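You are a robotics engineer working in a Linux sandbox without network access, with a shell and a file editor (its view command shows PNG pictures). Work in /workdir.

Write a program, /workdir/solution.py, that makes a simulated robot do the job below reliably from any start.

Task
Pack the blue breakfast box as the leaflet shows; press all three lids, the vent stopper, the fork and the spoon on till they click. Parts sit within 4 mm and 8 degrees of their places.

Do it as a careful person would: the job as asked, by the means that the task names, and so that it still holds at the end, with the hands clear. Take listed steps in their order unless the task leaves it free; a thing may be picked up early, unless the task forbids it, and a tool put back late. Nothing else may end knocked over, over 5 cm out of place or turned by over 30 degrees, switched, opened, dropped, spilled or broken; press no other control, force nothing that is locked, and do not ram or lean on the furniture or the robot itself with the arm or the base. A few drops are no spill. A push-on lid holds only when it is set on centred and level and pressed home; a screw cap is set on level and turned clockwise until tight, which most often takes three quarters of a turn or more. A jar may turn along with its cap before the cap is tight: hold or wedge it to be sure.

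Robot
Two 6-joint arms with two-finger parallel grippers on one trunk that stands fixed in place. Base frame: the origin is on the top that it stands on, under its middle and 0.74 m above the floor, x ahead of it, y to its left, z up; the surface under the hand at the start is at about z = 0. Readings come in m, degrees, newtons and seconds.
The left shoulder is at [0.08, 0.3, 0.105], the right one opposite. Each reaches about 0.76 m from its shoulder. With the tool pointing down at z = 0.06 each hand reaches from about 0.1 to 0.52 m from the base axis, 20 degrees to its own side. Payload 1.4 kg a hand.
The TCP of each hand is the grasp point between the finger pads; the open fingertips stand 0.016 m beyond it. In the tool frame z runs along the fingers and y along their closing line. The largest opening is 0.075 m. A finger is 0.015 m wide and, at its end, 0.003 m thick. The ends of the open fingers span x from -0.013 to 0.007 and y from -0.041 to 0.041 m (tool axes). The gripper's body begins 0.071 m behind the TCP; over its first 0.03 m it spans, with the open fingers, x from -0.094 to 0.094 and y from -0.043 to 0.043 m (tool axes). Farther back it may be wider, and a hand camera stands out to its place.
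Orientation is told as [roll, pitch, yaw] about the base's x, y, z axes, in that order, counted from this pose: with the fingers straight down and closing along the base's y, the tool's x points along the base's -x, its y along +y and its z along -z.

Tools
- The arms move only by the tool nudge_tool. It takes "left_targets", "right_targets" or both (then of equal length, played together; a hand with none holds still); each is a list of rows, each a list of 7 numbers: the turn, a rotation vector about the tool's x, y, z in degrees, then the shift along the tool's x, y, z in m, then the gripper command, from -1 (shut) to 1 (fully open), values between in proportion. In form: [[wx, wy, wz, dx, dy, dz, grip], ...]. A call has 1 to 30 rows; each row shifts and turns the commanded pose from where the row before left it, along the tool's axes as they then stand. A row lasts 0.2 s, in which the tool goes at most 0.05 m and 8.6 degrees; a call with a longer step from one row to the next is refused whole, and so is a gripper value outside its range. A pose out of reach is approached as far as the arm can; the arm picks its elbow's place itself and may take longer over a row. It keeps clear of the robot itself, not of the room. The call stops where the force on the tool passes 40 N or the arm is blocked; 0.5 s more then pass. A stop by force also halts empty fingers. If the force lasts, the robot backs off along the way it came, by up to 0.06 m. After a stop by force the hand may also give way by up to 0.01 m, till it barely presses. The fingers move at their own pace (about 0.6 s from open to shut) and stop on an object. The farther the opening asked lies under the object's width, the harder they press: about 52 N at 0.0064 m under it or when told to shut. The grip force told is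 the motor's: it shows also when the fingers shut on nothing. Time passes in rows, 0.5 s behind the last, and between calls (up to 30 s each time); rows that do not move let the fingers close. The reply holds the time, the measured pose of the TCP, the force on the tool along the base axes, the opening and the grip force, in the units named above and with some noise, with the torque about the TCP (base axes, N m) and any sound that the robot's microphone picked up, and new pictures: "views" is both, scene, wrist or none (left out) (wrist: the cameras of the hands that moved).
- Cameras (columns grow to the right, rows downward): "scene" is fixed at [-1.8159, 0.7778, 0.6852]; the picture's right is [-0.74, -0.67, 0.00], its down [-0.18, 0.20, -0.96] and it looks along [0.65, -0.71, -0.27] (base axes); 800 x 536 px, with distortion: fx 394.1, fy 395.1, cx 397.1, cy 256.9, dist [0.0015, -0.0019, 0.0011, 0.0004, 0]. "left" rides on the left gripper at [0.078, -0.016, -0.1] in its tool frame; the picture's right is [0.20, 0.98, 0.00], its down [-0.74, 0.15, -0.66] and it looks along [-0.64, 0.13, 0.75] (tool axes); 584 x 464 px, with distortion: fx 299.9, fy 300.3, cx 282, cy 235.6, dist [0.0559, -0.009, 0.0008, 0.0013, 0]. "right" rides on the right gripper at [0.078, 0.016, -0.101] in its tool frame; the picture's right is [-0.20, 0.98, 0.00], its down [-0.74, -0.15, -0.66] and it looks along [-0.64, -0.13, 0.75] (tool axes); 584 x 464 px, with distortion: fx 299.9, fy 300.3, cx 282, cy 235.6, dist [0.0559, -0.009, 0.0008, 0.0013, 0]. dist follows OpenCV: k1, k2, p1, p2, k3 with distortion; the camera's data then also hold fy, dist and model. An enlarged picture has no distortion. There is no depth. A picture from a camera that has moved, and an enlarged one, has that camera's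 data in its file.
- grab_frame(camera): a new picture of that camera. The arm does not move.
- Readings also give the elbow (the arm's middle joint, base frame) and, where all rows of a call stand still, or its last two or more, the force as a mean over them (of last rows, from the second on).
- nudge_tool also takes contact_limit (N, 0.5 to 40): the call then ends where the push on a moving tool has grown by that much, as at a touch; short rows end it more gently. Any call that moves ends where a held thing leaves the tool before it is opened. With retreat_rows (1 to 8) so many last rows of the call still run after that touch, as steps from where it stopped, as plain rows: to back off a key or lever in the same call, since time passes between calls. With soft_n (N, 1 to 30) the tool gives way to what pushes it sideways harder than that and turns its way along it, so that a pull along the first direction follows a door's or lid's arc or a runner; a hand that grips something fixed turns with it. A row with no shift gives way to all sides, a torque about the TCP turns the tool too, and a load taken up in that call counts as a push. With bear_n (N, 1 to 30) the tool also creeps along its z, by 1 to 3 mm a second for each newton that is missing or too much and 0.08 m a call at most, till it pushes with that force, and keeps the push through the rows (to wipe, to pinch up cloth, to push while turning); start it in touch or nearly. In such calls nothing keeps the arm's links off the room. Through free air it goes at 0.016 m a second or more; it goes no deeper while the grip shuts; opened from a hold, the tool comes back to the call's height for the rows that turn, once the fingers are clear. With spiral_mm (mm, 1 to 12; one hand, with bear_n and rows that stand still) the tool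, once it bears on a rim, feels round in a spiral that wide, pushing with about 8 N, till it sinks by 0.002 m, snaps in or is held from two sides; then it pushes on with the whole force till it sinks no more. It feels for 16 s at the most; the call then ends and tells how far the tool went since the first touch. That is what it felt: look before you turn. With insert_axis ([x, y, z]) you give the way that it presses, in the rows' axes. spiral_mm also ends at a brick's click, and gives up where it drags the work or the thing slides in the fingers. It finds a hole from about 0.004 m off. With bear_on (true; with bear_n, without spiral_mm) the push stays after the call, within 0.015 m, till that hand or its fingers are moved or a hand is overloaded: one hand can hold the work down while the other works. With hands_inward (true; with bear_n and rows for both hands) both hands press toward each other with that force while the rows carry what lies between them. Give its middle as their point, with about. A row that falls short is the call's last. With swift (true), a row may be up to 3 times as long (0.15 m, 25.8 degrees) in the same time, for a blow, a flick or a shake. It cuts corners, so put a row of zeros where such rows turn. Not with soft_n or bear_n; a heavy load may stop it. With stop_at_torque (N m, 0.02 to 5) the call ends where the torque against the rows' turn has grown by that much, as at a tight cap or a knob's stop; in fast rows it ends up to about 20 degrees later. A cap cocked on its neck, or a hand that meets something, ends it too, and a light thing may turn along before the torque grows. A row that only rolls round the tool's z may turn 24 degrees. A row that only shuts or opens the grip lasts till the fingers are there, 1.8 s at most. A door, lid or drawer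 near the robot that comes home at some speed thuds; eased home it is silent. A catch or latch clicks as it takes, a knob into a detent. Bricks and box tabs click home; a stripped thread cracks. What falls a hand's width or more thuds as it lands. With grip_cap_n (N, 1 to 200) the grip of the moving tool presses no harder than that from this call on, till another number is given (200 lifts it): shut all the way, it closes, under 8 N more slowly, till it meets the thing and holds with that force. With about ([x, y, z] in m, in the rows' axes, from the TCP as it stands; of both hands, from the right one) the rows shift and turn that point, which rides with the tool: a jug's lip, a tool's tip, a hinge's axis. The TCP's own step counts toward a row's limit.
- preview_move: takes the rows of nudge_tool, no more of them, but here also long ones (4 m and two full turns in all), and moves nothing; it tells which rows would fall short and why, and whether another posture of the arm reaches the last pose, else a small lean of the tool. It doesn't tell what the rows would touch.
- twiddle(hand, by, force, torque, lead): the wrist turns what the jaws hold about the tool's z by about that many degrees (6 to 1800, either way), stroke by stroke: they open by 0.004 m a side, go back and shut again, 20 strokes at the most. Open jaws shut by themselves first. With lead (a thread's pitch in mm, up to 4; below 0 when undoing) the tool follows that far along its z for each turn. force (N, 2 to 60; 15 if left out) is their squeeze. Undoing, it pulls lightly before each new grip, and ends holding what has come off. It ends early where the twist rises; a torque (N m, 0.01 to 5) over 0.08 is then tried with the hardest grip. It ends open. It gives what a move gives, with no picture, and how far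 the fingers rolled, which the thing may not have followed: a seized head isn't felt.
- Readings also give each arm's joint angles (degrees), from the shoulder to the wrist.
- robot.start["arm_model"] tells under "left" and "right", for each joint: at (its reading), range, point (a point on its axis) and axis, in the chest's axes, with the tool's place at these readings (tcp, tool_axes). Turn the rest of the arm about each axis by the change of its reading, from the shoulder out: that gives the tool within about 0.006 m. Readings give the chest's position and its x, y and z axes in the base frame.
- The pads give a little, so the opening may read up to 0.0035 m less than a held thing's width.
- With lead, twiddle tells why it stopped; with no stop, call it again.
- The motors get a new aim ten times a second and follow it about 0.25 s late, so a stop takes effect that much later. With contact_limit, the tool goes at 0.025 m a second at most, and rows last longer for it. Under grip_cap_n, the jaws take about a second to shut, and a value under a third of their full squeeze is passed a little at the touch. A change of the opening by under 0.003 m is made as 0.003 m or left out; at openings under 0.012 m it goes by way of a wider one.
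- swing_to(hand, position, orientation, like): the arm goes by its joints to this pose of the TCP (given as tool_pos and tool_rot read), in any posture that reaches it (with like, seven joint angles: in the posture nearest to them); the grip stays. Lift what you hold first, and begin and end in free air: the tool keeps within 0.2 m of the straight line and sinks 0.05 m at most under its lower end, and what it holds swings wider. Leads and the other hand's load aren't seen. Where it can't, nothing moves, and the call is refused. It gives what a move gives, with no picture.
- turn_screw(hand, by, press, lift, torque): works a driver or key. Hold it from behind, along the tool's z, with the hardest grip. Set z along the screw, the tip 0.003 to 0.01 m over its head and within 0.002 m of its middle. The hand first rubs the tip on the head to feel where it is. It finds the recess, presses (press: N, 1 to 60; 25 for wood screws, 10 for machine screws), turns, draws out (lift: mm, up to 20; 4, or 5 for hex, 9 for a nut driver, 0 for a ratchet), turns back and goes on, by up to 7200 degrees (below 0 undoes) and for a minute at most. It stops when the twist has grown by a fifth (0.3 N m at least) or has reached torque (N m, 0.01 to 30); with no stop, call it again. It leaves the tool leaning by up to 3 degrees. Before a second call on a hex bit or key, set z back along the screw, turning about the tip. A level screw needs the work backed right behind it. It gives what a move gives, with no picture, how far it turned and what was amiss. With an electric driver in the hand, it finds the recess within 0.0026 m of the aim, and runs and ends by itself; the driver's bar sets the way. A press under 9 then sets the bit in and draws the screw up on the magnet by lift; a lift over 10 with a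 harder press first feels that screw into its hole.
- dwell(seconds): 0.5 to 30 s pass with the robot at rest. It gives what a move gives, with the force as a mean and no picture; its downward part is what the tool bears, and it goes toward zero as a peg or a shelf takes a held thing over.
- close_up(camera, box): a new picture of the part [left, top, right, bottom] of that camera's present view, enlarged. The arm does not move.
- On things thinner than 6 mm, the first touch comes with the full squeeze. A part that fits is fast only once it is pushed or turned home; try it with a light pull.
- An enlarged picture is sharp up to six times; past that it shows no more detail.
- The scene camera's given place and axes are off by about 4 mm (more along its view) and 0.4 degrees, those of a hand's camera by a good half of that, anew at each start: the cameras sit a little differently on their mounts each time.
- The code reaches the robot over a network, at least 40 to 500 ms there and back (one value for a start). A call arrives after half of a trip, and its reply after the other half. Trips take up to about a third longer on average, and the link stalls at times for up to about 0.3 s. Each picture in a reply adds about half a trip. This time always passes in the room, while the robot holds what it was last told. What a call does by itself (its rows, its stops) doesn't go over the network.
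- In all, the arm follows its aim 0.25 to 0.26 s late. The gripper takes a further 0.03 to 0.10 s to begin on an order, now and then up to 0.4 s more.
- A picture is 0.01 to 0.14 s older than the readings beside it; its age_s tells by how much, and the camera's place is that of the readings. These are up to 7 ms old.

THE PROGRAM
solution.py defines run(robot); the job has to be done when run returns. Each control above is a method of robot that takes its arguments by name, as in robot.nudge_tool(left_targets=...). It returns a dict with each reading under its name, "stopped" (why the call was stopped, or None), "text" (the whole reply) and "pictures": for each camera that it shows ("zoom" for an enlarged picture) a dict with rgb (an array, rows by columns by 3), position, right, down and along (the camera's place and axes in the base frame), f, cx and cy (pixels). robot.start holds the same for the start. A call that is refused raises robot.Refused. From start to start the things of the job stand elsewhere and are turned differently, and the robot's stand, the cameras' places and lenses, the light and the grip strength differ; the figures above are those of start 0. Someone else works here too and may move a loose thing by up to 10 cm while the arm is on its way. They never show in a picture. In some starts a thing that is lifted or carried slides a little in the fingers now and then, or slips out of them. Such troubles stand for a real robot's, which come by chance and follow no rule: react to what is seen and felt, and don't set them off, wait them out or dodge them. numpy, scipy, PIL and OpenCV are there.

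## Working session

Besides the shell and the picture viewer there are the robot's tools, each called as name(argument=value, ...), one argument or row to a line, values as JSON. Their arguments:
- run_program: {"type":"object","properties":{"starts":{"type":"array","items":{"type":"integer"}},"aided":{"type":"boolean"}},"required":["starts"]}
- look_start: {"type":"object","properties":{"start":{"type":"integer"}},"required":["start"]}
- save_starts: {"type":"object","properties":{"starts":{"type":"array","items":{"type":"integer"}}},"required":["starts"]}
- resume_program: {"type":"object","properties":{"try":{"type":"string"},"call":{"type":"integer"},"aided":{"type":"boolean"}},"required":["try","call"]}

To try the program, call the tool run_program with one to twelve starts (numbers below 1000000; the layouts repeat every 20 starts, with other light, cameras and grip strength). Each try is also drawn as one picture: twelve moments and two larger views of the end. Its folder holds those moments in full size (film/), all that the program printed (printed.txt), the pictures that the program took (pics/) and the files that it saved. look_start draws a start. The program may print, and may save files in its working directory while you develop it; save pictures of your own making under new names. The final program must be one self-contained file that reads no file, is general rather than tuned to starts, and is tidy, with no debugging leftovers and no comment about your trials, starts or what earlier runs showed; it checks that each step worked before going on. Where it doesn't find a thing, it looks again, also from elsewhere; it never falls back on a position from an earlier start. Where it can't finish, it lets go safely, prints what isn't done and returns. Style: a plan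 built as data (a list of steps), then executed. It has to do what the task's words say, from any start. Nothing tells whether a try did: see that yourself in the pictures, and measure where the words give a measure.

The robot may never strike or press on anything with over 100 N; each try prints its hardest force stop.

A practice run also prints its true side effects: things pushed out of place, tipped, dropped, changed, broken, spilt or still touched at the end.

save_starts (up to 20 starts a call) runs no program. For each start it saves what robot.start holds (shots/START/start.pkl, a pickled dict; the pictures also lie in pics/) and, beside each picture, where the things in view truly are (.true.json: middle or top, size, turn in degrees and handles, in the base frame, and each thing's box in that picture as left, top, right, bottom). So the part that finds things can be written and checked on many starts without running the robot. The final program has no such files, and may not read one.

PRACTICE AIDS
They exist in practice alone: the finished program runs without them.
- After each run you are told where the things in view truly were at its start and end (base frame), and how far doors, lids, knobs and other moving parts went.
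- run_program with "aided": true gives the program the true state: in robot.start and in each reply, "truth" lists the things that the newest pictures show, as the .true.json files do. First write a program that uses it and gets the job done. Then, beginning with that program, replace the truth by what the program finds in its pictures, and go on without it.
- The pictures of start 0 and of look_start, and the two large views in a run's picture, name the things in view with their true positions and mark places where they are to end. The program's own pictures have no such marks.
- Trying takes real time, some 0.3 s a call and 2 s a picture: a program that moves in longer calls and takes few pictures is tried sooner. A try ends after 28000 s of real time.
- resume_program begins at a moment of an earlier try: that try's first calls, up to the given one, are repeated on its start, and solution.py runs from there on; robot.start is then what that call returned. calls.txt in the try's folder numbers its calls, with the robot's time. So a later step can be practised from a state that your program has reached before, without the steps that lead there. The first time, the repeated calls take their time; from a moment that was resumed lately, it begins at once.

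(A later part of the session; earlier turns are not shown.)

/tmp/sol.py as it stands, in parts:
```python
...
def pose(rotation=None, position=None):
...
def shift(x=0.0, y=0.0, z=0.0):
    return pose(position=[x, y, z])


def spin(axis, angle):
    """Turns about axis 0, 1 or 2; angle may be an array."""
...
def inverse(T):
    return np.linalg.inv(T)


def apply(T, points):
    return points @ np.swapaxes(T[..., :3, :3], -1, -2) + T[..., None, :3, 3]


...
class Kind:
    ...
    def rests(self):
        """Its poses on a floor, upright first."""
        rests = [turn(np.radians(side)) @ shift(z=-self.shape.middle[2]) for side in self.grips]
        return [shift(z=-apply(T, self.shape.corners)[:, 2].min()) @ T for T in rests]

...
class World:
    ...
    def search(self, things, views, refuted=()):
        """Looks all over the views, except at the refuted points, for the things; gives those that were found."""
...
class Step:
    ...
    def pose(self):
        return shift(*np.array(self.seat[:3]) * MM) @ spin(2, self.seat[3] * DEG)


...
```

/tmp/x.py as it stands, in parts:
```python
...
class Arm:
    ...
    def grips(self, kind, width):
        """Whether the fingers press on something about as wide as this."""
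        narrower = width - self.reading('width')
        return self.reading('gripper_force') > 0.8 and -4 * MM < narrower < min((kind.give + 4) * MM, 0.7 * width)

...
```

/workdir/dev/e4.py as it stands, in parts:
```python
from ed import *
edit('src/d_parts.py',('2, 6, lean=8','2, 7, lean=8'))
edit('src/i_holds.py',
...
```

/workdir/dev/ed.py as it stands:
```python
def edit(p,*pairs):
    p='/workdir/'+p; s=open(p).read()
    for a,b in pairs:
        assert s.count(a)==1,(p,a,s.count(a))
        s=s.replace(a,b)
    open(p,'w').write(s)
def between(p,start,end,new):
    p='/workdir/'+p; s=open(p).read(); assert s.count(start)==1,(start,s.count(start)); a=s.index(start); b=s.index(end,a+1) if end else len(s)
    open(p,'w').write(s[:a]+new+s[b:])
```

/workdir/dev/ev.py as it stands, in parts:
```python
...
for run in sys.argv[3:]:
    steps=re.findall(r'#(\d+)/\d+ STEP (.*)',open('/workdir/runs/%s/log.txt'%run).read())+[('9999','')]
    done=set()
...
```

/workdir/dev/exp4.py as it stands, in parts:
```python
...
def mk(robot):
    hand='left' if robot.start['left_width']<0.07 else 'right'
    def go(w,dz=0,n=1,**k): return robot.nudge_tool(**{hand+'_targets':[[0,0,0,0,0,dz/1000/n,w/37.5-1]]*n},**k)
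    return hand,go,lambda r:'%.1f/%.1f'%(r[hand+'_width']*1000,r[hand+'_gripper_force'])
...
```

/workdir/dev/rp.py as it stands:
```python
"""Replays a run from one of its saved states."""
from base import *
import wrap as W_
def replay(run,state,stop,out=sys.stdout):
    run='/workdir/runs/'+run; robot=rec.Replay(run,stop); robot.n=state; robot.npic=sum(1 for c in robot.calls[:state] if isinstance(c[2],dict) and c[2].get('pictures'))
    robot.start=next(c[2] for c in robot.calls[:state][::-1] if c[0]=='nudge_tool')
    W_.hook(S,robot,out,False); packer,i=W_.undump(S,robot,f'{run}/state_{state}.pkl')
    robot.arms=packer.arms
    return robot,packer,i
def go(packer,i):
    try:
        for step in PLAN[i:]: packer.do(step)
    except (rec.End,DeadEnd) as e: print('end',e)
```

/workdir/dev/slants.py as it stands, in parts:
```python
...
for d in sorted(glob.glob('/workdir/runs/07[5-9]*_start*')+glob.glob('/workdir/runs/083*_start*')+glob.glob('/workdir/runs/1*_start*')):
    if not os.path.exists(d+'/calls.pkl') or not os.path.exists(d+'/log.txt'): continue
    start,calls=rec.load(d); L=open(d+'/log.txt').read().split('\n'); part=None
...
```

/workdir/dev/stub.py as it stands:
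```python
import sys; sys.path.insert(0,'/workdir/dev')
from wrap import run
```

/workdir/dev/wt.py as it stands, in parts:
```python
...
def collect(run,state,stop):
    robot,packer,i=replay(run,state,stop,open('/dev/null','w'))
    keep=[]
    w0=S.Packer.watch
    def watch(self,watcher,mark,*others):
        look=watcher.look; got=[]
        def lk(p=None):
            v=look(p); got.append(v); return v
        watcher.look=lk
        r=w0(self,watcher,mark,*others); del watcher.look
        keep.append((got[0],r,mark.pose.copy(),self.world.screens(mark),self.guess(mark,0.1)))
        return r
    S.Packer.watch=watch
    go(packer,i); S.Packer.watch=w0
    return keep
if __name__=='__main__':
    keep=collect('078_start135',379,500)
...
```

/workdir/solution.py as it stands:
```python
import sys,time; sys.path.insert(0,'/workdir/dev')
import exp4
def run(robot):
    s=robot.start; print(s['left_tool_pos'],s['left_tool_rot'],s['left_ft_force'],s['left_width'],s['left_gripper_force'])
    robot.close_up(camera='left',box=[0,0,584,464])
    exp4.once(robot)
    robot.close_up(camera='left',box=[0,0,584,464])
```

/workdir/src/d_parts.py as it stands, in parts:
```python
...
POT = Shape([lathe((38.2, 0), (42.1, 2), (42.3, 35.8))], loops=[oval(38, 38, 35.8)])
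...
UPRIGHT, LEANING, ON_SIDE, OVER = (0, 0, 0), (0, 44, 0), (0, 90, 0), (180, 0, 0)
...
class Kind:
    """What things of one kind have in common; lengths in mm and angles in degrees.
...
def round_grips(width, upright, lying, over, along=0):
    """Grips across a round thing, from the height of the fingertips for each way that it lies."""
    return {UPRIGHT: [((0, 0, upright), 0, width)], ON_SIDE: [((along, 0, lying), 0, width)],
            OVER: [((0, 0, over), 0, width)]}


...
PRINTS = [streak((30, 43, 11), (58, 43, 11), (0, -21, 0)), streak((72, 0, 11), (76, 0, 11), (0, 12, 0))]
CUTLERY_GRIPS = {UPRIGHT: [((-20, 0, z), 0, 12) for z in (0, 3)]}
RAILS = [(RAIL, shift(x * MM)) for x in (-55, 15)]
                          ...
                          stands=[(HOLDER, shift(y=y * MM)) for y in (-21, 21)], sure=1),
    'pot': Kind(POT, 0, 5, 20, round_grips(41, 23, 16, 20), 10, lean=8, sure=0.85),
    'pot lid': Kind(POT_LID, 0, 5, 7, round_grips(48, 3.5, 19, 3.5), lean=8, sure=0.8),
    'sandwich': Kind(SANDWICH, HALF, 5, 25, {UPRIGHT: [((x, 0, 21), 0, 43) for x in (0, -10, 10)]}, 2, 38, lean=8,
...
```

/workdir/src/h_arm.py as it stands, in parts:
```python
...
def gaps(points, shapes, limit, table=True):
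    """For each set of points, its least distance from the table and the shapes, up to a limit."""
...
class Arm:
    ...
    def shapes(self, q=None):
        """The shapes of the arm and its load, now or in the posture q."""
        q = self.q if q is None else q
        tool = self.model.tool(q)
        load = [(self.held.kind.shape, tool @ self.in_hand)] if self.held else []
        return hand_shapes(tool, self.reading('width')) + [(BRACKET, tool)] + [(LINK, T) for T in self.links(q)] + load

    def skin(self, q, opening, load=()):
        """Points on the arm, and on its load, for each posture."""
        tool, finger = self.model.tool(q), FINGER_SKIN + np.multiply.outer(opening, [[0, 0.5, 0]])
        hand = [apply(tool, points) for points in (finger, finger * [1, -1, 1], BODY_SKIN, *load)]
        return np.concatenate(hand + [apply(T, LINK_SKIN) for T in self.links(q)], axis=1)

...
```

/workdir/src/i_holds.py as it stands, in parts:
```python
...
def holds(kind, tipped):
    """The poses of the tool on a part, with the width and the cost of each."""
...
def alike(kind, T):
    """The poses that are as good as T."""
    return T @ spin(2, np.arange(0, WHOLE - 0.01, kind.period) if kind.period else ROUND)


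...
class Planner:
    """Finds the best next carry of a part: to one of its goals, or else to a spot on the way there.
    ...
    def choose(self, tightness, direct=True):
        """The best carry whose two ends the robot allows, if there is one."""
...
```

View /workdir/v/a.png

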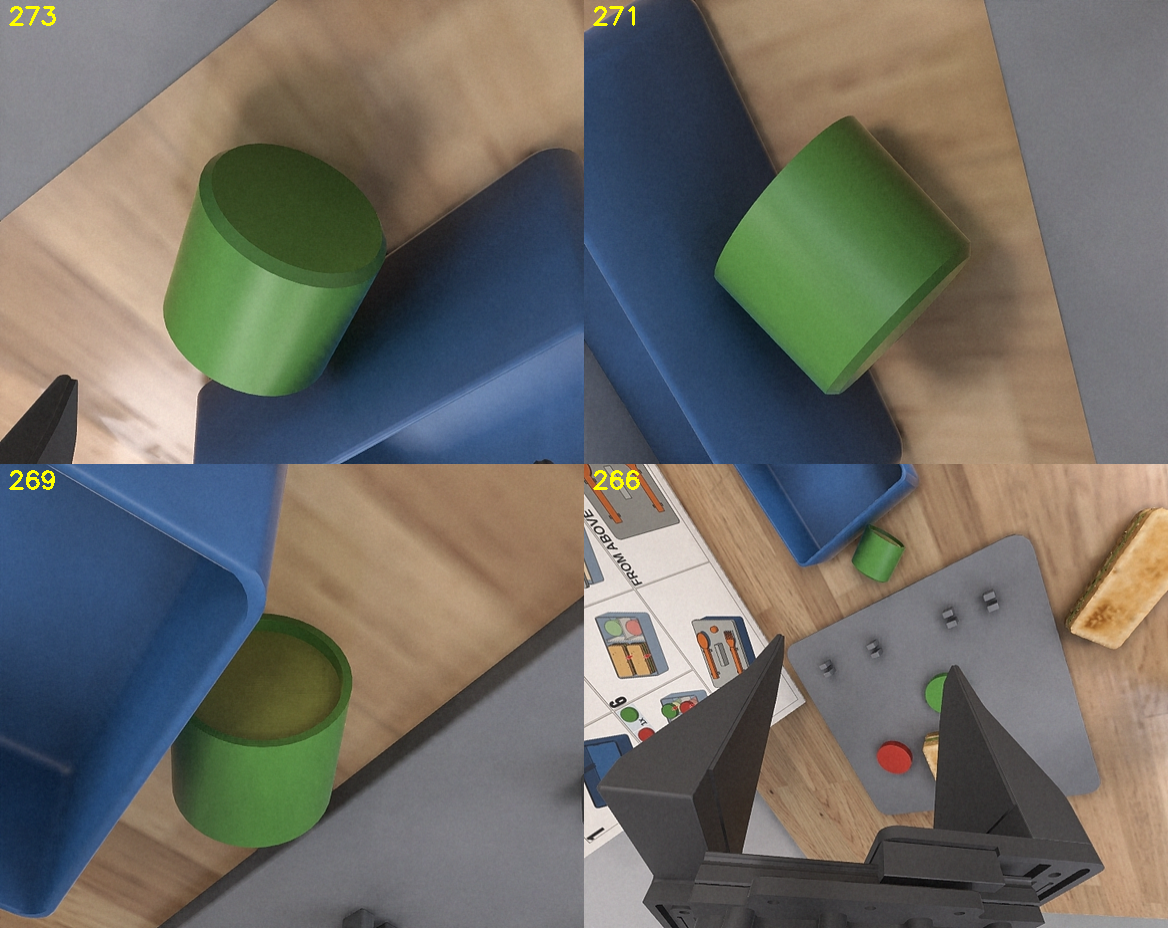

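```bash
cd /workdir; cat dev/same.py; cat dev/rec.py; ls runs/101_start249 runs/103_start249; cat runs/103_start249/printed.txt
```

```text
"""same.py RUN [file]: runs the program (or a standalone file) against a recording and reports the first call that differs."""
from base import *
run='/workdir/runs/'+sys.argv[1]
class R(rec.Replay):
    def __getattr__(s,name):
        def call(**k):
            if s.n>=len(s.calls): raise rec.End('past the end')
            nm,kk,r=s.calls[s.n]; s.n+=1
            if nm!=name or set(k)!=set(kk) or any(not (k[x]==kk[x] if isinstance(k[x],str) else np.shape(k[x])==np.shape(kk[x]) and np.allclose(k[x],kk[x],atol=2e-3)) for x in k): raise rec.End(f'call {s.n} differs: {name} {nm}')
            if isinstance(r,str): raise s.Refused(r)
            return rec.withrgb(r)
        return call
robot=R(run)
robot.start=dict(robot.start); robot.start['pictures']={c:dict(p,rgb=np.zeros((464,584,3),np.uint8)) for c,p in robot.start['pictures'].items()}
if len(sys.argv)>2:
    import importlib.util as U; spec=U.spec_from_file_location('final_sol',sys.argv[2]); S=U.module_from_spec(spec); sys.modules['final_sol']=S; spec.loader.exec_module(S)
t=time.time()
try: S.run(robot); print(sys.argv[1],'same for all',robot.n,'of',len(robot.calls),'calls, %.0fs'%(time.time()-t))
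except rec.End as e: print(sys.argv[1],e,'of',len(robot.calls))
"""Records the robot's replies so that a try can be replayed offline."""
import pickle,glob,cv2,numpy as np
def strip(r):
    r=dict(r); r['pictures']={c:{k:v for k,v in p.items() if k!='rgb'} for c,p in r.get('pictures',{}).items()}; return r
class Rec:
    def __init__(s,robot):
        s._r=robot; s.Refused=robot.Refused; s.start=robot.start; s.f=open('calls.pkl','wb'); pickle.dump(strip(robot.start),s.f); s.n=0; s.npic=0; s.truth=None
    def __getattr__(s,name):
        def call(**k):
            s.n+=1
            try: r=getattr(s._r,name)(**k)
            except s.Refused as e:
                pickle.dump((name,k,str(e)),s.f); s.f.flush(); raise
            if r.get('pictures'): s.npic+=1; s.truth=r.get('truth')
            pickle.dump((name,k,strip(r)),s.f); s.f.flush(); return r
        return call
def load(run):
    out=[]
    with open(run+'/calls.pkl','rb') as f:
        try:
            while True: out.append(pickle.load(f))
        except (EOFError,pickle.UnpicklingError): pass
    files=sorted(glob.glob(run+'/pics/*_zoom.png'),key=lambda f:int(f.split('/')[-1].split('_')[0])); i=int('zoom' in out[0]['pictures'])
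    for name,k,r in out[1:]:
        if isinstance(r,dict) and 'zoom' in r['pictures']:
            r['pictures']['zoom']['file']=files[i] if i<len(files) else None; i+=1
    return out[0],out[1:]
def withrgb(r):
    r=dict(r); r['pictures']={c:dict(p,rgb=cv2.imread(p['file'])[:,:,::-1].copy()) for c,p in r['pictures'].items()}; return r
class End(BaseException): pass
class Replay:
    class Refused(Exception): pass
    def __init__(s,run,stop=None):
        s.start,s.calls=load(run); s.n=0; s.npic=0; s.stop=stop; s.truth=None; s.arms=[]
    def __getattr__(s,name):
        def call(**k):
            if s.n>=len(s.calls) or (s.stop and s.n>=s.stop): raise End()
            if name=='nudge_tool' and s.calls[s.n][0]!=name: return withrgb(dict(next(c[2] for c in s.calls[:s.n][::-1] if c[0]==name),stopped=None))
            while name=='close_up' and s.calls[s.n][0]=='nudge_tool':
                for a in s.arms: a.reply=s.calls[s.n][2]
                s.n+=1
            if name=='nudge_tool':
                for a in s.arms: a.reply=s.calls[s.n][2]
            nm,kk,r=s.calls[s.n]; s.n+=1
            if nm!=name: raise End(f'call {s.n}: {name} but recorded {nm}')
            if isinstance(r,str): raise s.Refused(r)
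            if r.get('pictures'): s.npic+=1; s.truth=r.get('truth')
            return withrgb(r)
        return call
runs/101_start249:
calls.txt
film
film.png
pics
printed.txt
solution.py

runs/103_start249:
calls.txt
film
film.png
pics
printed.txt
solution.py
[0.3035, 0.0736, 0.054] [-20.0, -28.0, 140.4] [1.7, 0.2, 7.4] 0.0484 None
0.0484 1.5 None None
0.0465 6.3 None None
0.0465 6.6 None None
0.0465 6.4 None None
```

```bash
cd /workdir; cat > dev/bywall.py <<'EOF'
from rp import *
import re
def states(part,pats):
    for pat in pats:
        for d in sorted(glob.glob('/workdir/runs/'+pat)):
            if not os.path.exists(d+'/log.txt'): continue
            m=re.search(r'#(\d+)/\d+ STEP '+part+'\n',open(d+'/log.txt').read())
            if m and os.path.exists(f'{d}/state_{m[1]}.pkl'): yield os.path.basename(d),int(m[1])
def test(part,rest,pats,n=3):
    rng=np.random.default_rng(0); out=[]
    for run,st in states(part,pats):
        robot,packer,i=replay(run,st,None,open('/dev/null','w')); W=packer.world; thing=W[part]; box=W['box']; step=PLAN[i]
        for _ in range(n):
            a=rng.uniform(0,2*np.pi); d=np.array([np.cos(a),np.sin(a)]); yaw=rng.uniform(0,2*np.pi); skin=thing.kind.shape.skin(3*MM)
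            for r in np.arange(0.2,0.05,-0.001):
                T=box.pose@shift(*r*d)@spin(2,yaw)@thing.kind.rests[rest]
                if gaps(apply(T,skin)[None],[(BOX,box.pose)],0.01,table=False)[0]<0.001: break
            if gaps(apply(shift(z=0.0005)@T,skin)[None],W.shapes(thing,box),0.01,table=False)[0]<0: continue
            thing.pose=T; t=time.time()
            c=Planner(W,packer.arms,thing,alike(thing.kind,W[step.into].pose@step.pose),(step.clear+15)*MM).choose(lambda *a:0)
            L=inverse(box.pose)@T
            out.append(c and c.cost); print(run[-8:],(L[:2,3]*1000).round(),'ax',L[:2,2].round(2),c and round(c.cost,1),'%.0fs'%(time.time()-t),flush=True)
    print(sum(o is None for o in out),'of',len(out))
if __name__=='__main__': test(sys.argv[1],int(sys.argv[2]),sys.argv[3:])
EOF
timeout 570 ./py bywall.py 'green pot' 1 '083_start22[0-7]' '102_start249'
```

```text
start220 [ -69. -100.] ax [-0.1  1. ] 13.6 19s
start220 [98. 29.] ax [1.  0.1] 12.0 15s
start220 [ 22. -79.] ax [ 0.8 -0.5] 11.1 22s
start221 [-98. -62.] ax [-0.1 -1. ] 11.5 24s
start221 [-138.  -27.] ax [ 0.9 -0.4] 13.2 21s
start221 [ 19. -84.] ax [1. 0.] None 3s
start222 [ 52. -90.] ax [1.  0.2] 24.1 15s
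start222 [ -19. -103.] ax [0.5 0.9] 13.5 15s
start222 [ 92. -82.] ax [-1.  -0.3] 16.0 14s
start223 [-13.  80.] ax [-0.9  0.5] 17.8 16s
start223 [-37. -74.] ax [-0.6 -0.8] 11.6 24s
start224 [-82. -97.] ax [-0.7  0.7] 20.2 21s
start224 [98.  0.] ax [ 1.  -0.1] 14.2 21s
start224 [-27. -74.] ax [-0.6 -0.8] 11.6 20s
start225 [ -23. -101.] ax [-0.8  0.6] 13.1 22s
start225 [ 77. 101.] ax [-0.2 -1. ] 13.7 19s
start227 [-101.  -90.] ax [-0.5  0.8] 23.3 21s
start227 [-113.   92.] ax [ 0.8 -0.6] 13.3 22s
start227 [ 26. 103.] ax [-0.7 -0.7] 15.0 22s
start249 [  18. -100.] ax [0.1 1. ] 15.0 17s
start249 [ 70. -92.] ax [0.9 0.4] 24.7 14s
1 of 21
```

```bash
cd /workdir; cat > dev/bywall2.py <<'EOF'
from bywall import *
def test(part,rest,pats,variants):
    rng=np.random.default_rng(0)
    for run,st in states(part,pats):
        robot,packer,i=replay(run,st,None,open('/dev/null','w')); W=packer.world; thing=W[part]; box=W['box']; step=PLAN[i]; kind=thing.kind; base=list(kind.grips[ON_SIDE])
        for _ in range(2):
            side=rng.integers(4)*np.pi/2; d=np.array([np.cos(side),np.sin(side)]); yaw=side+np.pi/2*rng.choice([-1,1])+rng.uniform(-25,25)*DEG; skin=thing.kind.shape.skin(3*MM); along=rng.uniform(-0.03,0.03)
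            for r in np.arange(0.2,0.05,-0.001):
                T=box.pose@shift(*r*d+along*d[::-1])@spin(2,yaw)@shift(*-apply(kind.rests[rest],kind.shape.middle)[0,:2])@kind.rests[rest]
                if gaps(apply(T,skin)[None],[(BOX,box.pose)],0.01,table=False)[0]<0.001: break
            if gaps(apply(shift(z=0.0005)@T,skin)[None],W.shapes(thing,box),0.01,table=False)[0]<0: continue
            thing.pose=T; res=[]
            for v in variants:
                kind.grips[ON_SIDE]=base+v; S.holds.cache_clear()
                P=Planner(W,packer.arms,thing,alike(thing.kind,W[step.into].pose@step.pose),(step.clear+15)*MM)
                res.append(round(float(P.start.costs.min()),1))
            kind.grips[ON_SIDE]=base
            print(run[-8:],'ang %.0f'%((yaw-side)/DEG%180-90),res,flush=True)
test('green pot',1,['083_start22[0-9]','102_start249'],[[],[((x,0,16),0,41) for x in(-8,8)],[((0,0,16),90,36)]])
EOF
timeout 570 ./py bywall2.py
```

```text
start220 ang -12 [6.5, 6.5, 0.7]
start220 ang 16 [4.6, 4.6, 0.7]
start221 ang 11 [inf, inf, 1.0]
start221 ang 16 [inf, 4.1, 1.4]
start222 ang -23 [inf, 2.1, 0.7]
start222 ang 18 [inf, 4.7, 0.8]
start223 ang -4 [inf, inf, 1.0]
start224 ang -6 [inf, inf, 1.0]
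start224 ang 9 [inf, inf, 0.7]
start225 ang -6 [inf, inf, 0.7]
start225 ang 1 [inf, inf, 0.9]
start226 ang 19 [inf, 4.2, 0.7]
start227 ang -8 [inf, inf, 0.7]
start227 ang -14 [8.0, 8.0, 1.0]
start228 ang 19 [4.3, 4.2, 0.7]
start229 ang -17 [4.3, 3.4, 0.8]
start229 ang -13 [9.9, 9.9, 1.3]
start249 ang -15 [5.4, 5.2, 0.8]
start249 ang -10 [inf, inf, 0.7]
```

```bash
cd /workdir; ./py - <<'EOF'
from ed import *
edit('src/d_parts.py',
('''    'pot': Kind(POT, 0, 5, 20, round_grips(41, 23, 16, 20), 10, lean=8, sure=0.85),
''','''    'pot': Kind(POT, 0, 5, 20, POT_GRIPS, 10, lean=8, sure=0.85),
'''),
('''CUTLERY_GRIPS = ''','''POT_GRIPS = round_grips(41, 23, 16, 20) | {ON_SIDE: [((0, 0, 16), 0, 41), ((0, 0, 1.5), 90, 36)]}
CUTLERY_GRIPS = '''))
EOF
echo "102_start249 158 1" > dev/resume.txt; cp dev/stub.py solution.py; timeout 400 ./py bywall.py 'green pot' 1 '083_start22[0-3]'
```

```text
start220 [ -69. -100.] ax [-0.1  1. ] 13.6 20s
start220 [98. 29.] ax [1.  0.1] 12.0 16s
start220 [ 22. -79.] ax [ 0.8 -0.5] 11.1 21s
start221 [-98. -62.] ax [-0.1 -1. ] 11.5 26s
start221 [-138.  -27.] ax [ 0.9 -0.4] 13.2 22s
start221 [ 19. -84.] ax [1. 0.] 14.5 25s
start222 [ 52. -90.] ax [1.  0.2] 16.1 21s
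start222 [ -19. -103.] ax [0.5 0.9] 13.5 27s
start222 [ 92. -82.] ax [-1.  -0.3] 13.8 25s
start223 [-13.  80.] ax [-0.9  0.5] 14.5 26s
start223 [-37. -74.] ax [-0.6 -0.8] 11.6 33s
0 of 11
```

resume_program(
  try="101_start249",
  call=235,
)

```text
start 249: the program ran to its end; ended at 896 s after 148 calls; force stops 0; side effects: none; picture: runs/105_start249/film.png
truly, at the start (base frame, m): blue breakfast box middle [0.334, -0.075, 0.028], turned -84.0 degrees; long divider middle [0.404, 0.128, 0.033], turned -90.0 degrees; short divider middle [0.259, 0.13, 0.033], turned 0.0 degrees; green dip pot middle [0.31, 0.072, 0.024], turned 130.0 degrees; red dip pot middle [0.234, 0.295, 0.028], turned -90.0 degrees; toasted sandwich middle [0.139, 0.161, 0.016], turned 44.0 degrees; toasted sandwich middle [0.342, 0.306, 0.026], turned -93.0 degrees; green pot lid middle [0.314, 0.21, 0.015], turned -90.0 degrees; red pot lid middle [0.416, 0.279, 0.015], turned -73.0 degrees; box lid middle [0.404, -0.325, 0.026], turned -90.0 degrees; orange vent stopper middle [0.244, -0.443, 0.019], turned -112.0 degrees; orange fork middle [0.234, -0.309, 0.023], turned -90.0 degrees; orange spoon middle [0.294, -0.308, 0.023], turned -90.0 degrees; grey packing board middle [0.344, 0.235, 0.013], turned -90.0 degrees; black packing board middle [0.344, -0.355, 0.009], turned -90.0 degrees; leaflet middle [0.612, -0.042, 0.133], turned -88.0 degrees
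truly, at the end (base frame, m): blue breakfast box middle [0.334, -0.076, 0.028], turned -83.0 degrees; long divider middle [0.336, -0.098, 0.027], turned -84.0 degrees; short divider middle [0.341, -0.133, 0.027], turned -84.0 degrees; green dip pot middle [0.371, -0.131, 0.022], turned -60.0 degrees; red dip pot middle [0.311, -0.137, 0.022], turned -14.0 degrees; toasted sandwich middle [0.139, 0.161, 0.016], turned 44.0 degrees; toasted sandwich middle [0.342, 0.307, 0.026], turned -93.0 degrees; green pot lid middle [0.314, 0.211, 0.015], turned -90.0 degrees; box lid middle [0.404, -0.325, 0.026], turned -90.0 degrees; orange vent stopper middle [0.244, -0.443, 0.019], turned -112.0 degrees; orange fork middle [0.234, -0.309, 0.023], turned -90.0 degrees; orange spoon middle [0.294, -0.308, 0.023], turned -90.0 degrees; napkin middle [0.326, -0.62, 0.024], its own corners [[0.333, -0.635, 0.001], [0.389, -0.701, 0.005], [0.402, -0.629, 0.031], [0.207, -0.533, 0.003]], 23% lying open; black packing board middle [0.344, -0.355, 0.009], turned -90.0 degrees; grey packing board middle [0.344, 0.236, 0.013], turned -90.0 degrees
```

```bash
cd /workdir; grep -v "^   \." runs/105_start249/log.txt | grep -E "carry|setback|down|orient|found|seated" | cut -c1-150; grep -B1 -A4 -E "^#[0-9/]+ down \S+ \[" runs/105_start249/log.txt | cut -c1-140 | head -60
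```

```text
#0/0 carry green pot ('right', 4.0, '', 32, 10)
#6/1 setback the green pot is not where it was
#12/3 found [318.   33.4   2.4] 26.7
#18/6 orient green pot 0.00114 m0.21 s834 90 m0.81 s686 180 m0.30 s733
#21/6 carry green pot ('right', 16.0, 'relay', 0, 0)
#27/8 down 2.71 [0.4 -0.0 -0.0 -0.8 -0.4 -2.7] [0. 0. 0.]
#55/11 orient green pot 0.00246 m0.11 s937 90 m0.75 s825 180 m0.14 s859
#57/11 carry green pot ('left', 14.1, 'relay', 0, 0)
#64/13 down 0.129 [-0.1 0.0 0.1 -0.6 -0.5 -0.1] [0. 0. 0.]
#83/16 orient green pot 0.000816 m0.13 s937 90 m0.81 s883 180 m0.16 s856
#84/16 carry green pot ('left', 10.8, 'relay', 45, 45)
#91/18 down 0.19 [0.3 0.1 0.1 -0.2 -0.0 -0.5] [0. 0. 0.]
#114/21 orient green pot 0.000972 m0.90 s942 90 m0.36 s747 180 m0.80 s879
#114/21 carry green pot ('right', 2.1, '', 10, 10)
#121/23 down -0.559 [-0.1 -0.0 -0.0 -0.2 -0.3 0.6] [0. 0. 0.]
#142/29 down 0.661 0.173 0.175
#147/30 seated [0.0 -0.0 0.0 -0.3 -0.6 0.1] est(58.6 30.2 22.0 0.0)
   .27 r n8 cont=15 [308.7  65.4  29.6] F [0. 0. 0.] w46.5 g0  
#27/8 down 2.71 [0.4 -0.0 -0.0 -0.8 -0.4 -2.7] [0. 0. 0.]
   .28 r n1  [309.4  65.2  29.3] F [-1.  0.  0.] w35.6 g11  
   .29 r n1  [309.4  65.2  29.3] F [-0. -1. -0.] w35.6 g11  
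   .30 r n6  [309.2  64.7  88.3] F [-4. -4. -3.] w35.6 g10  
#31/8 allows right [186.6  12.6  74.7] None
--
   .64 l n7 cont=15 [198.6 -21.3  39. ] F [-0. -0.  2.] w54.1 g0  
#64/13 down 0.129 [-0.1 0.0 0.1 -0.6 -0.5 -0.1] [0. 0. 0.]
   .65 l n1  [199.  -21.5  38.6] F [-0.  2.  1.] w40.3 g8  
   .66 l n1  [199.  -21.5  38.6] F [-1.  2.  1.] w40.3 g8  
   .67 l n6  [199.7 -20.6  96.4] F [ 0.  1. -2.] w40.3 g9  
#68/13 allows left [241.7 435.   79.6] None
--
   .91 l n6 cont=15 [216.7 436.4  25.6] F [0. 0. 0.] w54.1 g0  
#91/18 down 0.19 [0.3 0.1 0.1 -0.2 -0.0 -0.5] [0. 0. 0.]
   .92 l n1  [216.5 436.6  25.2] F [-1. -0.  0.] w40.3 g7  
   .93 l n1  [216.5 436.6  25.2] F [0. 1. 0.] w40.3 g7  
   .94 l n6  [218.2 434.6  83.4] F [-1.  0. -2.] w40.3 g7  
   .96 l n54  [232.2  45.5  89.1] F [1. 0. 1.] w40.3 g7  
--
   .121 r n4 cont=15 [219.5  59.1  44. ] F [-1.  0.  1.] w53.6 g0  
#121/23 down -0.559 [-0.1 -0.0 -0.0 -0.2 -0.3 0.6] [0. 0. 0.]
   .122 r n1  [219.4  59.4  43.6] F [1. 2. 2.] w40.0 g8  
   .123 r n1  [219.4  59.4  43.5] F [1. 1. 0.] w40.0 g8  
   .124 r n6  [221.3  58.7 102.5] F [-3. -4. -3.] w40.0 g7  
#125/23 allows right [ 370.  -124.2  111.2] None
```

```bash
cd /workdir; cat runs/104_start250/printed.txt; cat runs/104_start250/solution.py; sed -n 328,345p runs/101_start250/calls.txt; cat > solution.py <<'EOF'
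import sys; sys.path.insert(0,'/workdir/dev')
import exp4
def run(robot):
    hand,go,f=exp4.mk(robot)
    print(robot.start[hand+'_width'],robot.start[hand+'_tool_pos'],robot.start[hand+'_tool_rot'])
    r=go(38); print(f(r),r['t'],r.get('heard'),end=' ')
    for i in range(6):
        r=robot.dwell(seconds=0.5); print(f(r),r[hand+'_tool_pos'],r[hand+'_ft_force'],r.get('heard'))
    print(f(go(56)),f(go(38)),f(robot.dwell(seconds=1)),f(go(56)))
EOF
```

```text
[0.4762, 0.3588, 0.0466] [2.0, -9.1, 74.0] [3.8, 0.3, 0.9] 0.0559 0.1
39.8/9.6 30.1/10.7 37.6/0.6 55.6/0.1 | 36.7/0.3 36.7/0.3 36.7/0.3 55.6/0.0 | 36.7/0.4 36.7/0.2 36.7/0.6 55.8/0.0 | 36.9/0.4 36.9/0.3 36.9/0.5 55.9/0.1 | import sys,time; sys.path.insert(0,'/workdir/dev')
import exp4
def run(robot):
    s=robot.start; print(s['left_tool_pos'],s['left_tool_rot'],s['left_ft_force'],s['left_width'],s['left_gripper_force'])
    robot.close_up(camera='left',box=[0,0,584,464])
    exp4.once(robot)
    robot.close_up(camera='left',box=[0,0,584,464])
328 655.0 s close_up
329 663.5 s nudge_tool
330 663.6 s close_up
331 665.4 s nudge_tool
332 665.6 s close_up
333 666.8 s nudge_tool
334 668.0 s nudge_tool
335 669.7 s nudge_tool
336 670.4 s nudge_tool
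337 671.3 s nudge_tool
338 672.3 s nudge_tool
339 674.2 s nudge_tool
340 676.3 s nudge_tool
341 676.4 s close_up
342 678.7 s nudge_tool
343 678.8 s close_up
344 682.9 s nudge_tool
345 683.1 s close_up
```

resume_program(
  try="101_start250",
  call=334,
)

```text
start 250: the program ran to its end; ended at 682 s after 11 calls; force stops 0; side effects: lunch sandwich1 broken; picture: runs/106_start250/film.png
truly, at the start (base frame, m): blue breakfast box middle [0.333, -0.009, 0.028], turned -91.0 degrees; long divider middle [0.404, 0.178, 0.033], turned -90.0 degrees; short divider middle [0.259, 0.18, 0.033], turned 0.0 degrees; green dip pot middle [0.175, 0.222, 0.023], turned -60.0 degrees; red dip pot middle [0.234, 0.345, 0.028], turned -90.0 degrees; toasted sandwich middle [0.48, 0.363, 0.026], turned -103.0 degrees; toasted sandwich middle [0.34, 0.355, 0.026], turned -24.0 degrees; green pot lid middle [0.314, 0.26, 0.015], turned -90.0 degrees; red pot lid middle [0.196, 0.132, 0.011], turned 121.0 degrees; box lid middle [0.392, -0.255, 0.026], turned -94.0 degrees; orange fork middle [0.224, -0.228, 0.023], turned -94.0 degrees; orange spoon middle [0.284, -0.232, 0.023], turned -94.0 degrees; grey packing board middle [0.344, 0.285, 0.013], turned -90.0 degrees; black packing board middle [0.331, -0.281, 0.009], turned -94.0 degrees; napkin middle [0.326, -0.57, 0.024], its own corners [[0.333, -0.585, 0.001], [0.389, -0.651, 0.005], [0.402, -0.579, 0.031], [0.207, -0.483, 0.003]], 23% lying open; leaflet middle [0.602, 0.003, 0.133], turned -89.0 degrees
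truly, at the end (base frame, m): blue breakfast box middle [0.332, -0.009, 0.028], turned -91.0 degrees; long divider middle [0.331, -0.031, 0.027], turned -91.0 degrees; short divider middle [0.33, -0.067, 0.027], turned -91.0 degrees; toasted sandwich middle [0.479, 0.363, 0.026], turned -103.0 degrees; toasted sandwich middle [0.306, 0.028, 0.02], turned -92.0 degrees; green pot lid middle [0.362, -0.068, 0.037], turned 11.0 degrees; red pot lid middle [0.299, -0.067, 0.037], turned -62.0 degrees; box lid middle [0.392, -0.255, 0.026], turned -94.0 degrees; orange fork middle [0.224, -0.228, 0.023], turned -94.0 degrees; orange spoon middle [0.284, -0.232, 0.023], turned -94.0 degrees; grey packing board middle [0.344, 0.285, 0.013], turned -90.0 degrees; napkin middle [0.326, -0.57, 0.024], its own corners [[0.333, -0.585, 0.001], [0.389, -0.651, 0.005], [0.402, -0.579, 0.031], [0.207, -0.483, 0.003]], 23% lying open; black packing board middle [0.331, -0.281, 0.009], turned -94.0 degrees; leaflet middle [0.602, 0.003, 0.133], turned -89.0 degrees
0.0559 [0.4762, 0.3588, 0.0466] [2.0, -9.1, 74.0]
40.8/15.1 669.7 None 37.6/0.0 [0.4767, 0.3584, 0.0469] [-0.1, 0.8, 0.2] None
37.6/0.1 [0.4767, 0.3584, 0.0469] [-0.6, -0.1, 1.3] None
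37.6/0.3 [0.4767, 0.3584, 0.0469] [0.6, 0.7, 0.5] None
37.6/0.2 [0.4767, 0.3584, 0.0469] [0.3, 0.5, 0.6] None
37.6/0.5 [0.4767, 0.3584, 0.0469] [0.2, 1.1, -0.2] None
37.6/0.3 [0.4767, 0.3584, 0.0469] [0.0, 0.0, -0.1] None
55.6/0.1 37.6/0.5 37.6/0.4 55.8/0.1
```

```bash
cd /workdir; cat > solution.py <<'EOF'
import sys; sys.path.insert(0,'/workdir/dev')
import exp4
def run(robot):
    hand,go,f=exp4.mk(robot)
    for w in (50,47,44,41,38):
        r=go(w); print(w,f(r),'%.1f'%r['t'],f(robot.dwell(seconds=0.5)),end=' | ')
    print(f(go(56)),f(go(38)),f(robot.dwell(seconds=1)),f(go(56)))
EOF
```

```text
(no output)
```

resume_program(
  try="101_start250",
  call=334,
)

```text
start 250: the program ran to its end; ended at 684 s after 14 calls; force stops 0; side effects: none; picture: runs/107_start250/film.png
truly, at the start (base frame, m): blue breakfast box middle [0.333, -0.009, 0.028], turned -91.0 degrees; long divider middle [0.404, 0.178, 0.033], turned -90.0 degrees; short divider middle [0.259, 0.18, 0.033], turned 0.0 degrees; green dip pot middle [0.175, 0.222, 0.023], turned -60.0 degrees; red dip pot middle [0.234, 0.345, 0.028], turned -90.0 degrees; toasted sandwich middle [0.48, 0.363, 0.026], turned -103.0 degrees; toasted sandwich middle [0.34, 0.355, 0.026], turned -24.0 degrees; green pot lid middle [0.314, 0.26, 0.015], turned -90.0 degrees; red pot lid middle [0.196, 0.132, 0.011], turned 121.0 degrees; box lid middle [0.392, -0.255, 0.026], turned -94.0 degrees; orange fork middle [0.224, -0.228, 0.023], turned -94.0 degrees; orange spoon middle [0.284, -0.232, 0.023], turned -94.0 degrees; grey packing board middle [0.344, 0.285, 0.013], turned -90.0 degrees; black packing board middle [0.331, -0.281, 0.009], turned -94.0 degrees; napkin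 middle [0.326, -0.57, 0.024], its own corners [[0.333, -0.585, 0.001], [0.389, -0.651, 0.005], [0.402, -0.579, 0.031], [0.207, -0.483, 0.003]], 23% lying open; leaflet middle [0.602, 0.003, 0.133], turned -89.0 degrees
truly, at the end (base frame, m): blue breakfast box middle [0.332, -0.009, 0.028], turned -91.0 degrees; long divider middle [0.331, -0.031, 0.027], turned -91.0 degrees; short divider middle [0.33, -0.067, 0.027], turned -91.0 degrees; toasted sandwich middle [0.479, 0.363, 0.026], turned -103.0 degrees; toasted sandwich middle [0.306, 0.028, 0.02], turned -92.0 degrees; green pot lid middle [0.362, -0.068, 0.037], turned 11.0 degrees; red pot lid middle [0.299, -0.067, 0.037], turned -62.0 degrees; box lid middle [0.392, -0.255, 0.026], turned -94.0 degrees; orange fork middle [0.224, -0.228, 0.023], turned -94.0 degrees; orange spoon middle [0.284, -0.232, 0.023], turned -94.0 degrees; grey packing board middle [0.344, 0.285, 0.013], turned -90.0 degrees; napkin middle [0.326, -0.57, 0.024], its own corners [[0.333, -0.585, 0.001], [0.389, -0.651, 0.005], [0.402, -0.579, 0.031], [0.207, -0.483, 0.003]], 23% lying open; black packing board middle [0.331, -0.281, 0.009], turned -94.0 degrees; leaflet middle [0.602, 0.003, 0.133], turned -89.0 degrees
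50 49.8/0.0 669.1 49.8/0.0 | 47 45.7/0.0 671.7 45.7/0.1 | 44 42.0/0.4 673.7 45.1/0.1 | 41 39.6/1.6 675.8 39.6/2.6 | 38 39.6/2.1 677.8 39.6/2.0 | 55.6/0.0 40.0/1.3 40.0/1.7 56.1/0.1
```

```bash
cd /workdir; cat > solution.py <<'EOF'
import sys,time; sys.path.insert(0,'/workdir/dev')
import exp4
def run(robot):
    hand,go,f=exp4.mk(robot)
    robot.dwell(seconds=1.13)
    for w in (38,56,38,56):
        r=go(w); print(w,f(r),'%.1f'%r['t'],f(robot.dwell(seconds=0.5)),end=' | ')
EOF
```

```text
(no output)
```

resume_program(
  try="101_start250",
  call=334,
)

```text
start 250: the program ran to its end; ended at 681 s after 9 calls; force stops 0; side effects: none; picture: runs/108_start250/film.png
truly, at the start (base frame, m): blue breakfast box middle [0.333, -0.009, 0.028], turned -91.0 degrees; long divider middle [0.404, 0.178, 0.033], turned -90.0 degrees; short divider middle [0.259, 0.18, 0.033], turned 0.0 degrees; green dip pot middle [0.175, 0.222, 0.023], turned -60.0 degrees; red dip pot middle [0.234, 0.345, 0.028], turned -90.0 degrees; toasted sandwich middle [0.48, 0.363, 0.026], turned -103.0 degrees; toasted sandwich middle [0.34, 0.355, 0.026], turned -24.0 degrees; green pot lid middle [0.314, 0.26, 0.015], turned -90.0 degrees; red pot lid middle [0.196, 0.132, 0.011], turned 121.0 degrees; box lid middle [0.392, -0.255, 0.026], turned -94.0 degrees; orange fork middle [0.224, -0.228, 0.023], turned -94.0 degrees; orange spoon middle [0.284, -0.232, 0.023], turned -94.0 degrees; grey packing board middle [0.344, 0.285, 0.013], turned -90.0 degrees; black packing board middle [0.331, -0.281, 0.009], turned -94.0 degrees; napkin middle [0.326, -0.57, 0.024], its own corners [[0.333, -0.585, 0.001], [0.389, -0.651, 0.005], [0.402, -0.579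, 0.031], [0.207, -0.483, 0.003]], 23% lying open; leaflet middle [0.602, 0.003, 0.133], turned -89.0 degrees
truly, at the end (base frame, m): blue breakfast box middle [0.332, -0.009, 0.028], turned -91.0 degrees; long divider middle [0.331, -0.031, 0.027], turned -91.0 degrees; short divider middle [0.33, -0.067, 0.027], turned -91.0 degrees; toasted sandwich middle [0.479, 0.363, 0.026], turned -103.0 degrees; toasted sandwich middle [0.306, 0.028, 0.02], turned -92.0 degrees; green pot lid middle [0.362, -0.068, 0.037], turned 11.0 degrees; red pot lid middle [0.299, -0.067, 0.037], turned -62.0 degrees; box lid middle [0.392, -0.255, 0.026], turned -94.0 degrees; orange fork middle [0.224, -0.228, 0.023], turned -94.0 degrees; orange spoon middle [0.284, -0.232, 0.023], turned -94.0 degrees; grey packing board middle [0.344, 0.285, 0.013], turned -90.0 degrees; napkin middle [0.326, -0.57, 0.024], its own corners [[0.333, -0.585, 0.001], [0.389, -0.651, 0.005], [0.402, -0.579, 0.031], [0.207, -0.483, 0.003]], 23% lying open; black packing board middle [0.331, -0.281, 0.009], turned -94.0 degrees; leaflet middle [0.602, 0.003, 0.133], turned -89.0 degrees
38 38.5/3.1 672.0 38.5/2.5 | 56 55.5/0.1 674.3 55.5/0.1 | 38 40.0/1.8 677.3 40.0/1.6 | 56 55.9/0.1 679.5 55.9/0.1 |
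```

```bash
cd /workdir; cat > solution.py <<'EOF'
import sys,time; sys.path.insert(0,'/workdir/dev')
import exp4
def run(robot):
    hand,go,f=exp4.mk(robot)
    time.sleep(0.25)
    for w in (38,56,38,56):
        r=go(w); print(w,f(r),'%.2f'%r['t'],f(robot.dwell(seconds=0.5)),end=' | ')
EOF
```

```text
(no output)
```

resume_program(
  try="101_start250",
  call=334,
)

```text
start 250: the program ran to its end; ended at 679 s after 8 calls; force stops 0; side effects: lunch sandwich1 broken; picture: runs/109_start250/film.png
truly, at the start (base frame, m): blue breakfast box middle [0.333, -0.009, 0.028], turned -91.0 degrees; long divider middle [0.404, 0.178, 0.033], turned -90.0 degrees; short divider middle [0.259, 0.18, 0.033], turned 0.0 degrees; green dip pot middle [0.175, 0.222, 0.023], turned -60.0 degrees; red dip pot middle [0.234, 0.345, 0.028], turned -90.0 degrees; toasted sandwich middle [0.48, 0.363, 0.026], turned -103.0 degrees; toasted sandwich middle [0.34, 0.355, 0.026], turned -24.0 degrees; green pot lid middle [0.314, 0.26, 0.015], turned -90.0 degrees; red pot lid middle [0.196, 0.132, 0.011], turned 121.0 degrees; box lid middle [0.392, -0.255, 0.026], turned -94.0 degrees; orange fork middle [0.224, -0.228, 0.023], turned -94.0 degrees; orange spoon middle [0.284, -0.232, 0.023], turned -94.0 degrees; grey packing board middle [0.344, 0.285, 0.013], turned -90.0 degrees; black packing board middle [0.331, -0.281, 0.009], turned -94.0 degrees; napkin middle [0.326, -0.57, 0.024], its own corners [[0.333, -0.585, 0.001], [0.389, -0.651, 0.005], [0.402, -0.579, 0.031], [0.207, -0.483, 0.003]], 23% lying open; leaflet middle [0.602, 0.003, 0.133], turned -89.0 degrees
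truly, at the end (base frame, m): blue breakfast box middle [0.332, -0.009, 0.028], turned -91.0 degrees; long divider middle [0.331, -0.031, 0.027], turned -91.0 degrees; short divider middle [0.33, -0.067, 0.027], turned -91.0 degrees; toasted sandwich middle [0.479, 0.363, 0.026], turned -103.0 degrees; toasted sandwich middle [0.306, 0.028, 0.02], turned -92.0 degrees; green pot lid middle [0.362, -0.068, 0.037], turned 11.0 degrees; red pot lid middle [0.299, -0.067, 0.037], turned -62.0 degrees; box lid middle [0.392, -0.255, 0.026], turned -94.0 degrees; orange fork middle [0.224, -0.228, 0.023], turned -94.0 degrees; orange spoon middle [0.284, -0.232, 0.023], turned -94.0 degrees; grey packing board middle [0.344, 0.285, 0.013], turned -90.0 degrees; napkin middle [0.326, -0.57, 0.024], its own corners [[0.333, -0.585, 0.001], [0.389, -0.651, 0.005], [0.402, -0.579, 0.031], [0.207, -0.483, 0.003]], 23% lying open; black packing board middle [0.331, -0.281, 0.009], turned -94.0 degrees; leaflet middle [0.602, 0.003, 0.133], turned -89.0 degrees
38 39.6/8.1 670.00 37.6/0.0 | 56 55.6/0.1 672.20 55.6/0.1 | 38 36.7/0.2 675.20 36.6/0.5 | 56 55.6/0.1 677.50 55.6/0.1 |
```

```bash
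cd /workdir; sed -i 's/time.sleep(0.25)/time.sleep(2.07)/' solution.py
```

```text
(no output)
```

resume_program(
  try="101_start250",
  call=334,
)

```text
start 250: the program ran to its end; ended at 681 s after 8 calls; force stops 0; side effects: none; picture: runs/110_start250/film.png
truly, at the start (base frame, m): blue breakfast box middle [0.333, -0.009, 0.028], turned -91.0 degrees; long divider middle [0.404, 0.178, 0.033], turned -90.0 degrees; short divider middle [0.259, 0.18, 0.033], turned 0.0 degrees; green dip pot middle [0.175, 0.222, 0.023], turned -60.0 degrees; red dip pot middle [0.234, 0.345, 0.028], turned -90.0 degrees; toasted sandwich middle [0.48, 0.363, 0.026], turned -103.0 degrees; toasted sandwich middle [0.34, 0.355, 0.026], turned -24.0 degrees; green pot lid middle [0.314, 0.26, 0.015], turned -90.0 degrees; red pot lid middle [0.196, 0.132, 0.011], turned 121.0 degrees; box lid middle [0.392, -0.255, 0.026], turned -94.0 degrees; orange fork middle [0.224, -0.228, 0.023], turned -94.0 degrees; orange spoon middle [0.284, -0.232, 0.023], turned -94.0 degrees; grey packing board middle [0.344, 0.285, 0.013], turned -90.0 degrees; black packing board middle [0.331, -0.281, 0.009], turned -94.0 degrees; napkin middle [0.326, -0.57, 0.024], its own corners [[0.333, -0.585, 0.001], [0.389, -0.651, 0.005], [0.402, -0.579, 0.031], [0.207, -0.483, 0.003]], 23% lying open; leaflet middle [0.602, 0.003, 0.133], turned -89.0 degrees
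truly, at the end (base frame, m): blue breakfast box middle [0.332, -0.009, 0.028], turned -91.0 degrees; long divider middle [0.331, -0.031, 0.027], turned -91.0 degrees; short divider middle [0.33, -0.067, 0.027], turned -91.0 degrees; toasted sandwich middle [0.479, 0.363, 0.026], turned -103.0 degrees; toasted sandwich middle [0.306, 0.028, 0.02], turned -92.0 degrees; green pot lid middle [0.362, -0.068, 0.037], turned 11.0 degrees; red pot lid middle [0.299, -0.067, 0.037], turned -62.0 degrees; box lid middle [0.392, -0.255, 0.026], turned -94.0 degrees; orange fork middle [0.224, -0.228, 0.023], turned -94.0 degrees; orange spoon middle [0.284, -0.232, 0.023], turned -94.0 degrees; grey packing board middle [0.344, 0.285, 0.013], turned -90.0 degrees; napkin middle [0.326, -0.57, 0.024], its own corners [[0.333, -0.585, 0.001], [0.389, -0.651, 0.005], [0.402, -0.579, 0.031], [0.207, -0.483, 0.003]], 23% lying open; black packing board middle [0.331, -0.281, 0.009], turned -94.0 degrees; leaflet middle [0.602, 0.003, 0.133], turned -89.0 degrees
38 40.4/1.4 672.00 40.4/1.8 | 56 56.3/0.1 674.30 56.3/0.1 | 38 38.4/4.7 677.10 37.9/3.4 | 56 55.9/0.1 679.30 55.9/0.1 |
```

```bash
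cd /workdir; cat > solution.py <<'EOF'
import sys,time; sys.path.insert(0,'/workdir/dev')
import exp4
def run(robot):
    hand,go,f=exp4.mk(robot)
    for w in (38,56,38,56):
        r=go(w,n=5); print(w,f(r),'%.2f'%r['t'],f(robot.dwell(seconds=0.5)),end=' | ')
EOF
```

```text
(no output)
```

resume_program(
  try="101_start250",
  call=334,
)

```text
start 250: the program ran to its end; ended at 681 s after 8 calls; force stops 0; side effects: lunch sandwich1 broken; picture: runs/111_start250/film.png
truly, at the start (base frame, m): blue breakfast box middle [0.333, -0.009, 0.028], turned -91.0 degrees; long divider middle [0.404, 0.178, 0.033], turned -90.0 degrees; short divider middle [0.259, 0.18, 0.033], turned 0.0 degrees; green dip pot middle [0.175, 0.222, 0.023], turned -60.0 degrees; red dip pot middle [0.234, 0.345, 0.028], turned -90.0 degrees; toasted sandwich middle [0.48, 0.363, 0.026], turned -103.0 degrees; toasted sandwich middle [0.34, 0.355, 0.026], turned -24.0 degrees; green pot lid middle [0.314, 0.26, 0.015], turned -90.0 degrees; red pot lid middle [0.196, 0.132, 0.011], turned 121.0 degrees; box lid middle [0.392, -0.255, 0.026], turned -94.0 degrees; orange fork middle [0.224, -0.228, 0.023], turned -94.0 degrees; orange spoon middle [0.284, -0.232, 0.023], turned -94.0 degrees; grey packing board middle [0.344, 0.285, 0.013], turned -90.0 degrees; black packing board middle [0.331, -0.281, 0.009], turned -94.0 degrees; napkin middle [0.326, -0.57, 0.024], its own corners [[0.333, -0.585, 0.001], [0.389, -0.651, 0.005], [0.402, -0.579, 0.031], [0.207, -0.483, 0.003]], 23% lying open; leaflet middle [0.602, 0.003, 0.133], turned -89.0 degrees
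truly, at the end (base frame, m): blue breakfast box middle [0.332, -0.009, 0.028], turned -91.0 degrees; long divider middle [0.331, -0.031, 0.027], turned -91.0 degrees; short divider middle [0.33, -0.067, 0.027], turned -91.0 degrees; toasted sandwich middle [0.479, 0.363, 0.026], turned -103.0 degrees; toasted sandwich middle [0.306, 0.028, 0.02], turned -92.0 degrees; green pot lid middle [0.362, -0.068, 0.037], turned 11.0 degrees; red pot lid middle [0.299, -0.067, 0.037], turned -62.0 degrees; box lid middle [0.392, -0.255, 0.026], turned -94.0 degrees; orange fork middle [0.224, -0.228, 0.023], turned -94.0 degrees; orange spoon middle [0.284, -0.232, 0.023], turned -94.0 degrees; grey packing board middle [0.344, 0.285, 0.013], turned -90.0 degrees; napkin middle [0.326, -0.57, 0.024], its own corners [[0.333, -0.585, 0.001], [0.389, -0.651, 0.005], [0.402, -0.579, 0.031], [0.207, -0.483, 0.003]], 23% lying open; black packing board middle [0.331, -0.281, 0.009], turned -94.0 degrees; leaflet middle [0.602, 0.003, 0.133], turned -89.0 degrees
38 30.1/11.4 670.40 37.6/0.5 | 56 55.6/0.0 673.40 55.6/0.1 | 38 36.7/0.9 677.20 36.7/0.3 | 56 55.8/0.1 680.20 55.8/0.0 |
```

```bash
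cd /workdir; cat > solution.py <<'EOF'
import sys,time; sys.path.insert(0,'/workdir/dev')
import exp4,numpy as np
def run(robot):
    hand,go,f=exp4.mk(robot)
    def g():
        r=[robot.dwell(seconds=0.5) for _ in range(4)]
        return '%.1f/%.1f'%(r[-1][hand+'_width']*1000,np.mean([x[hand+'_gripper_force'] for x in r]))
    for w in (42,41,40.5,40,39.5,39,38.5,38,41):
        go(w+9.3,grip_cap_n=200); print(w,f(go(w+6.2)),f(go(w+3.1)),f(go(w)),g(),end=' | ')
    go(56)
EOF
```

```text
(no output)
```

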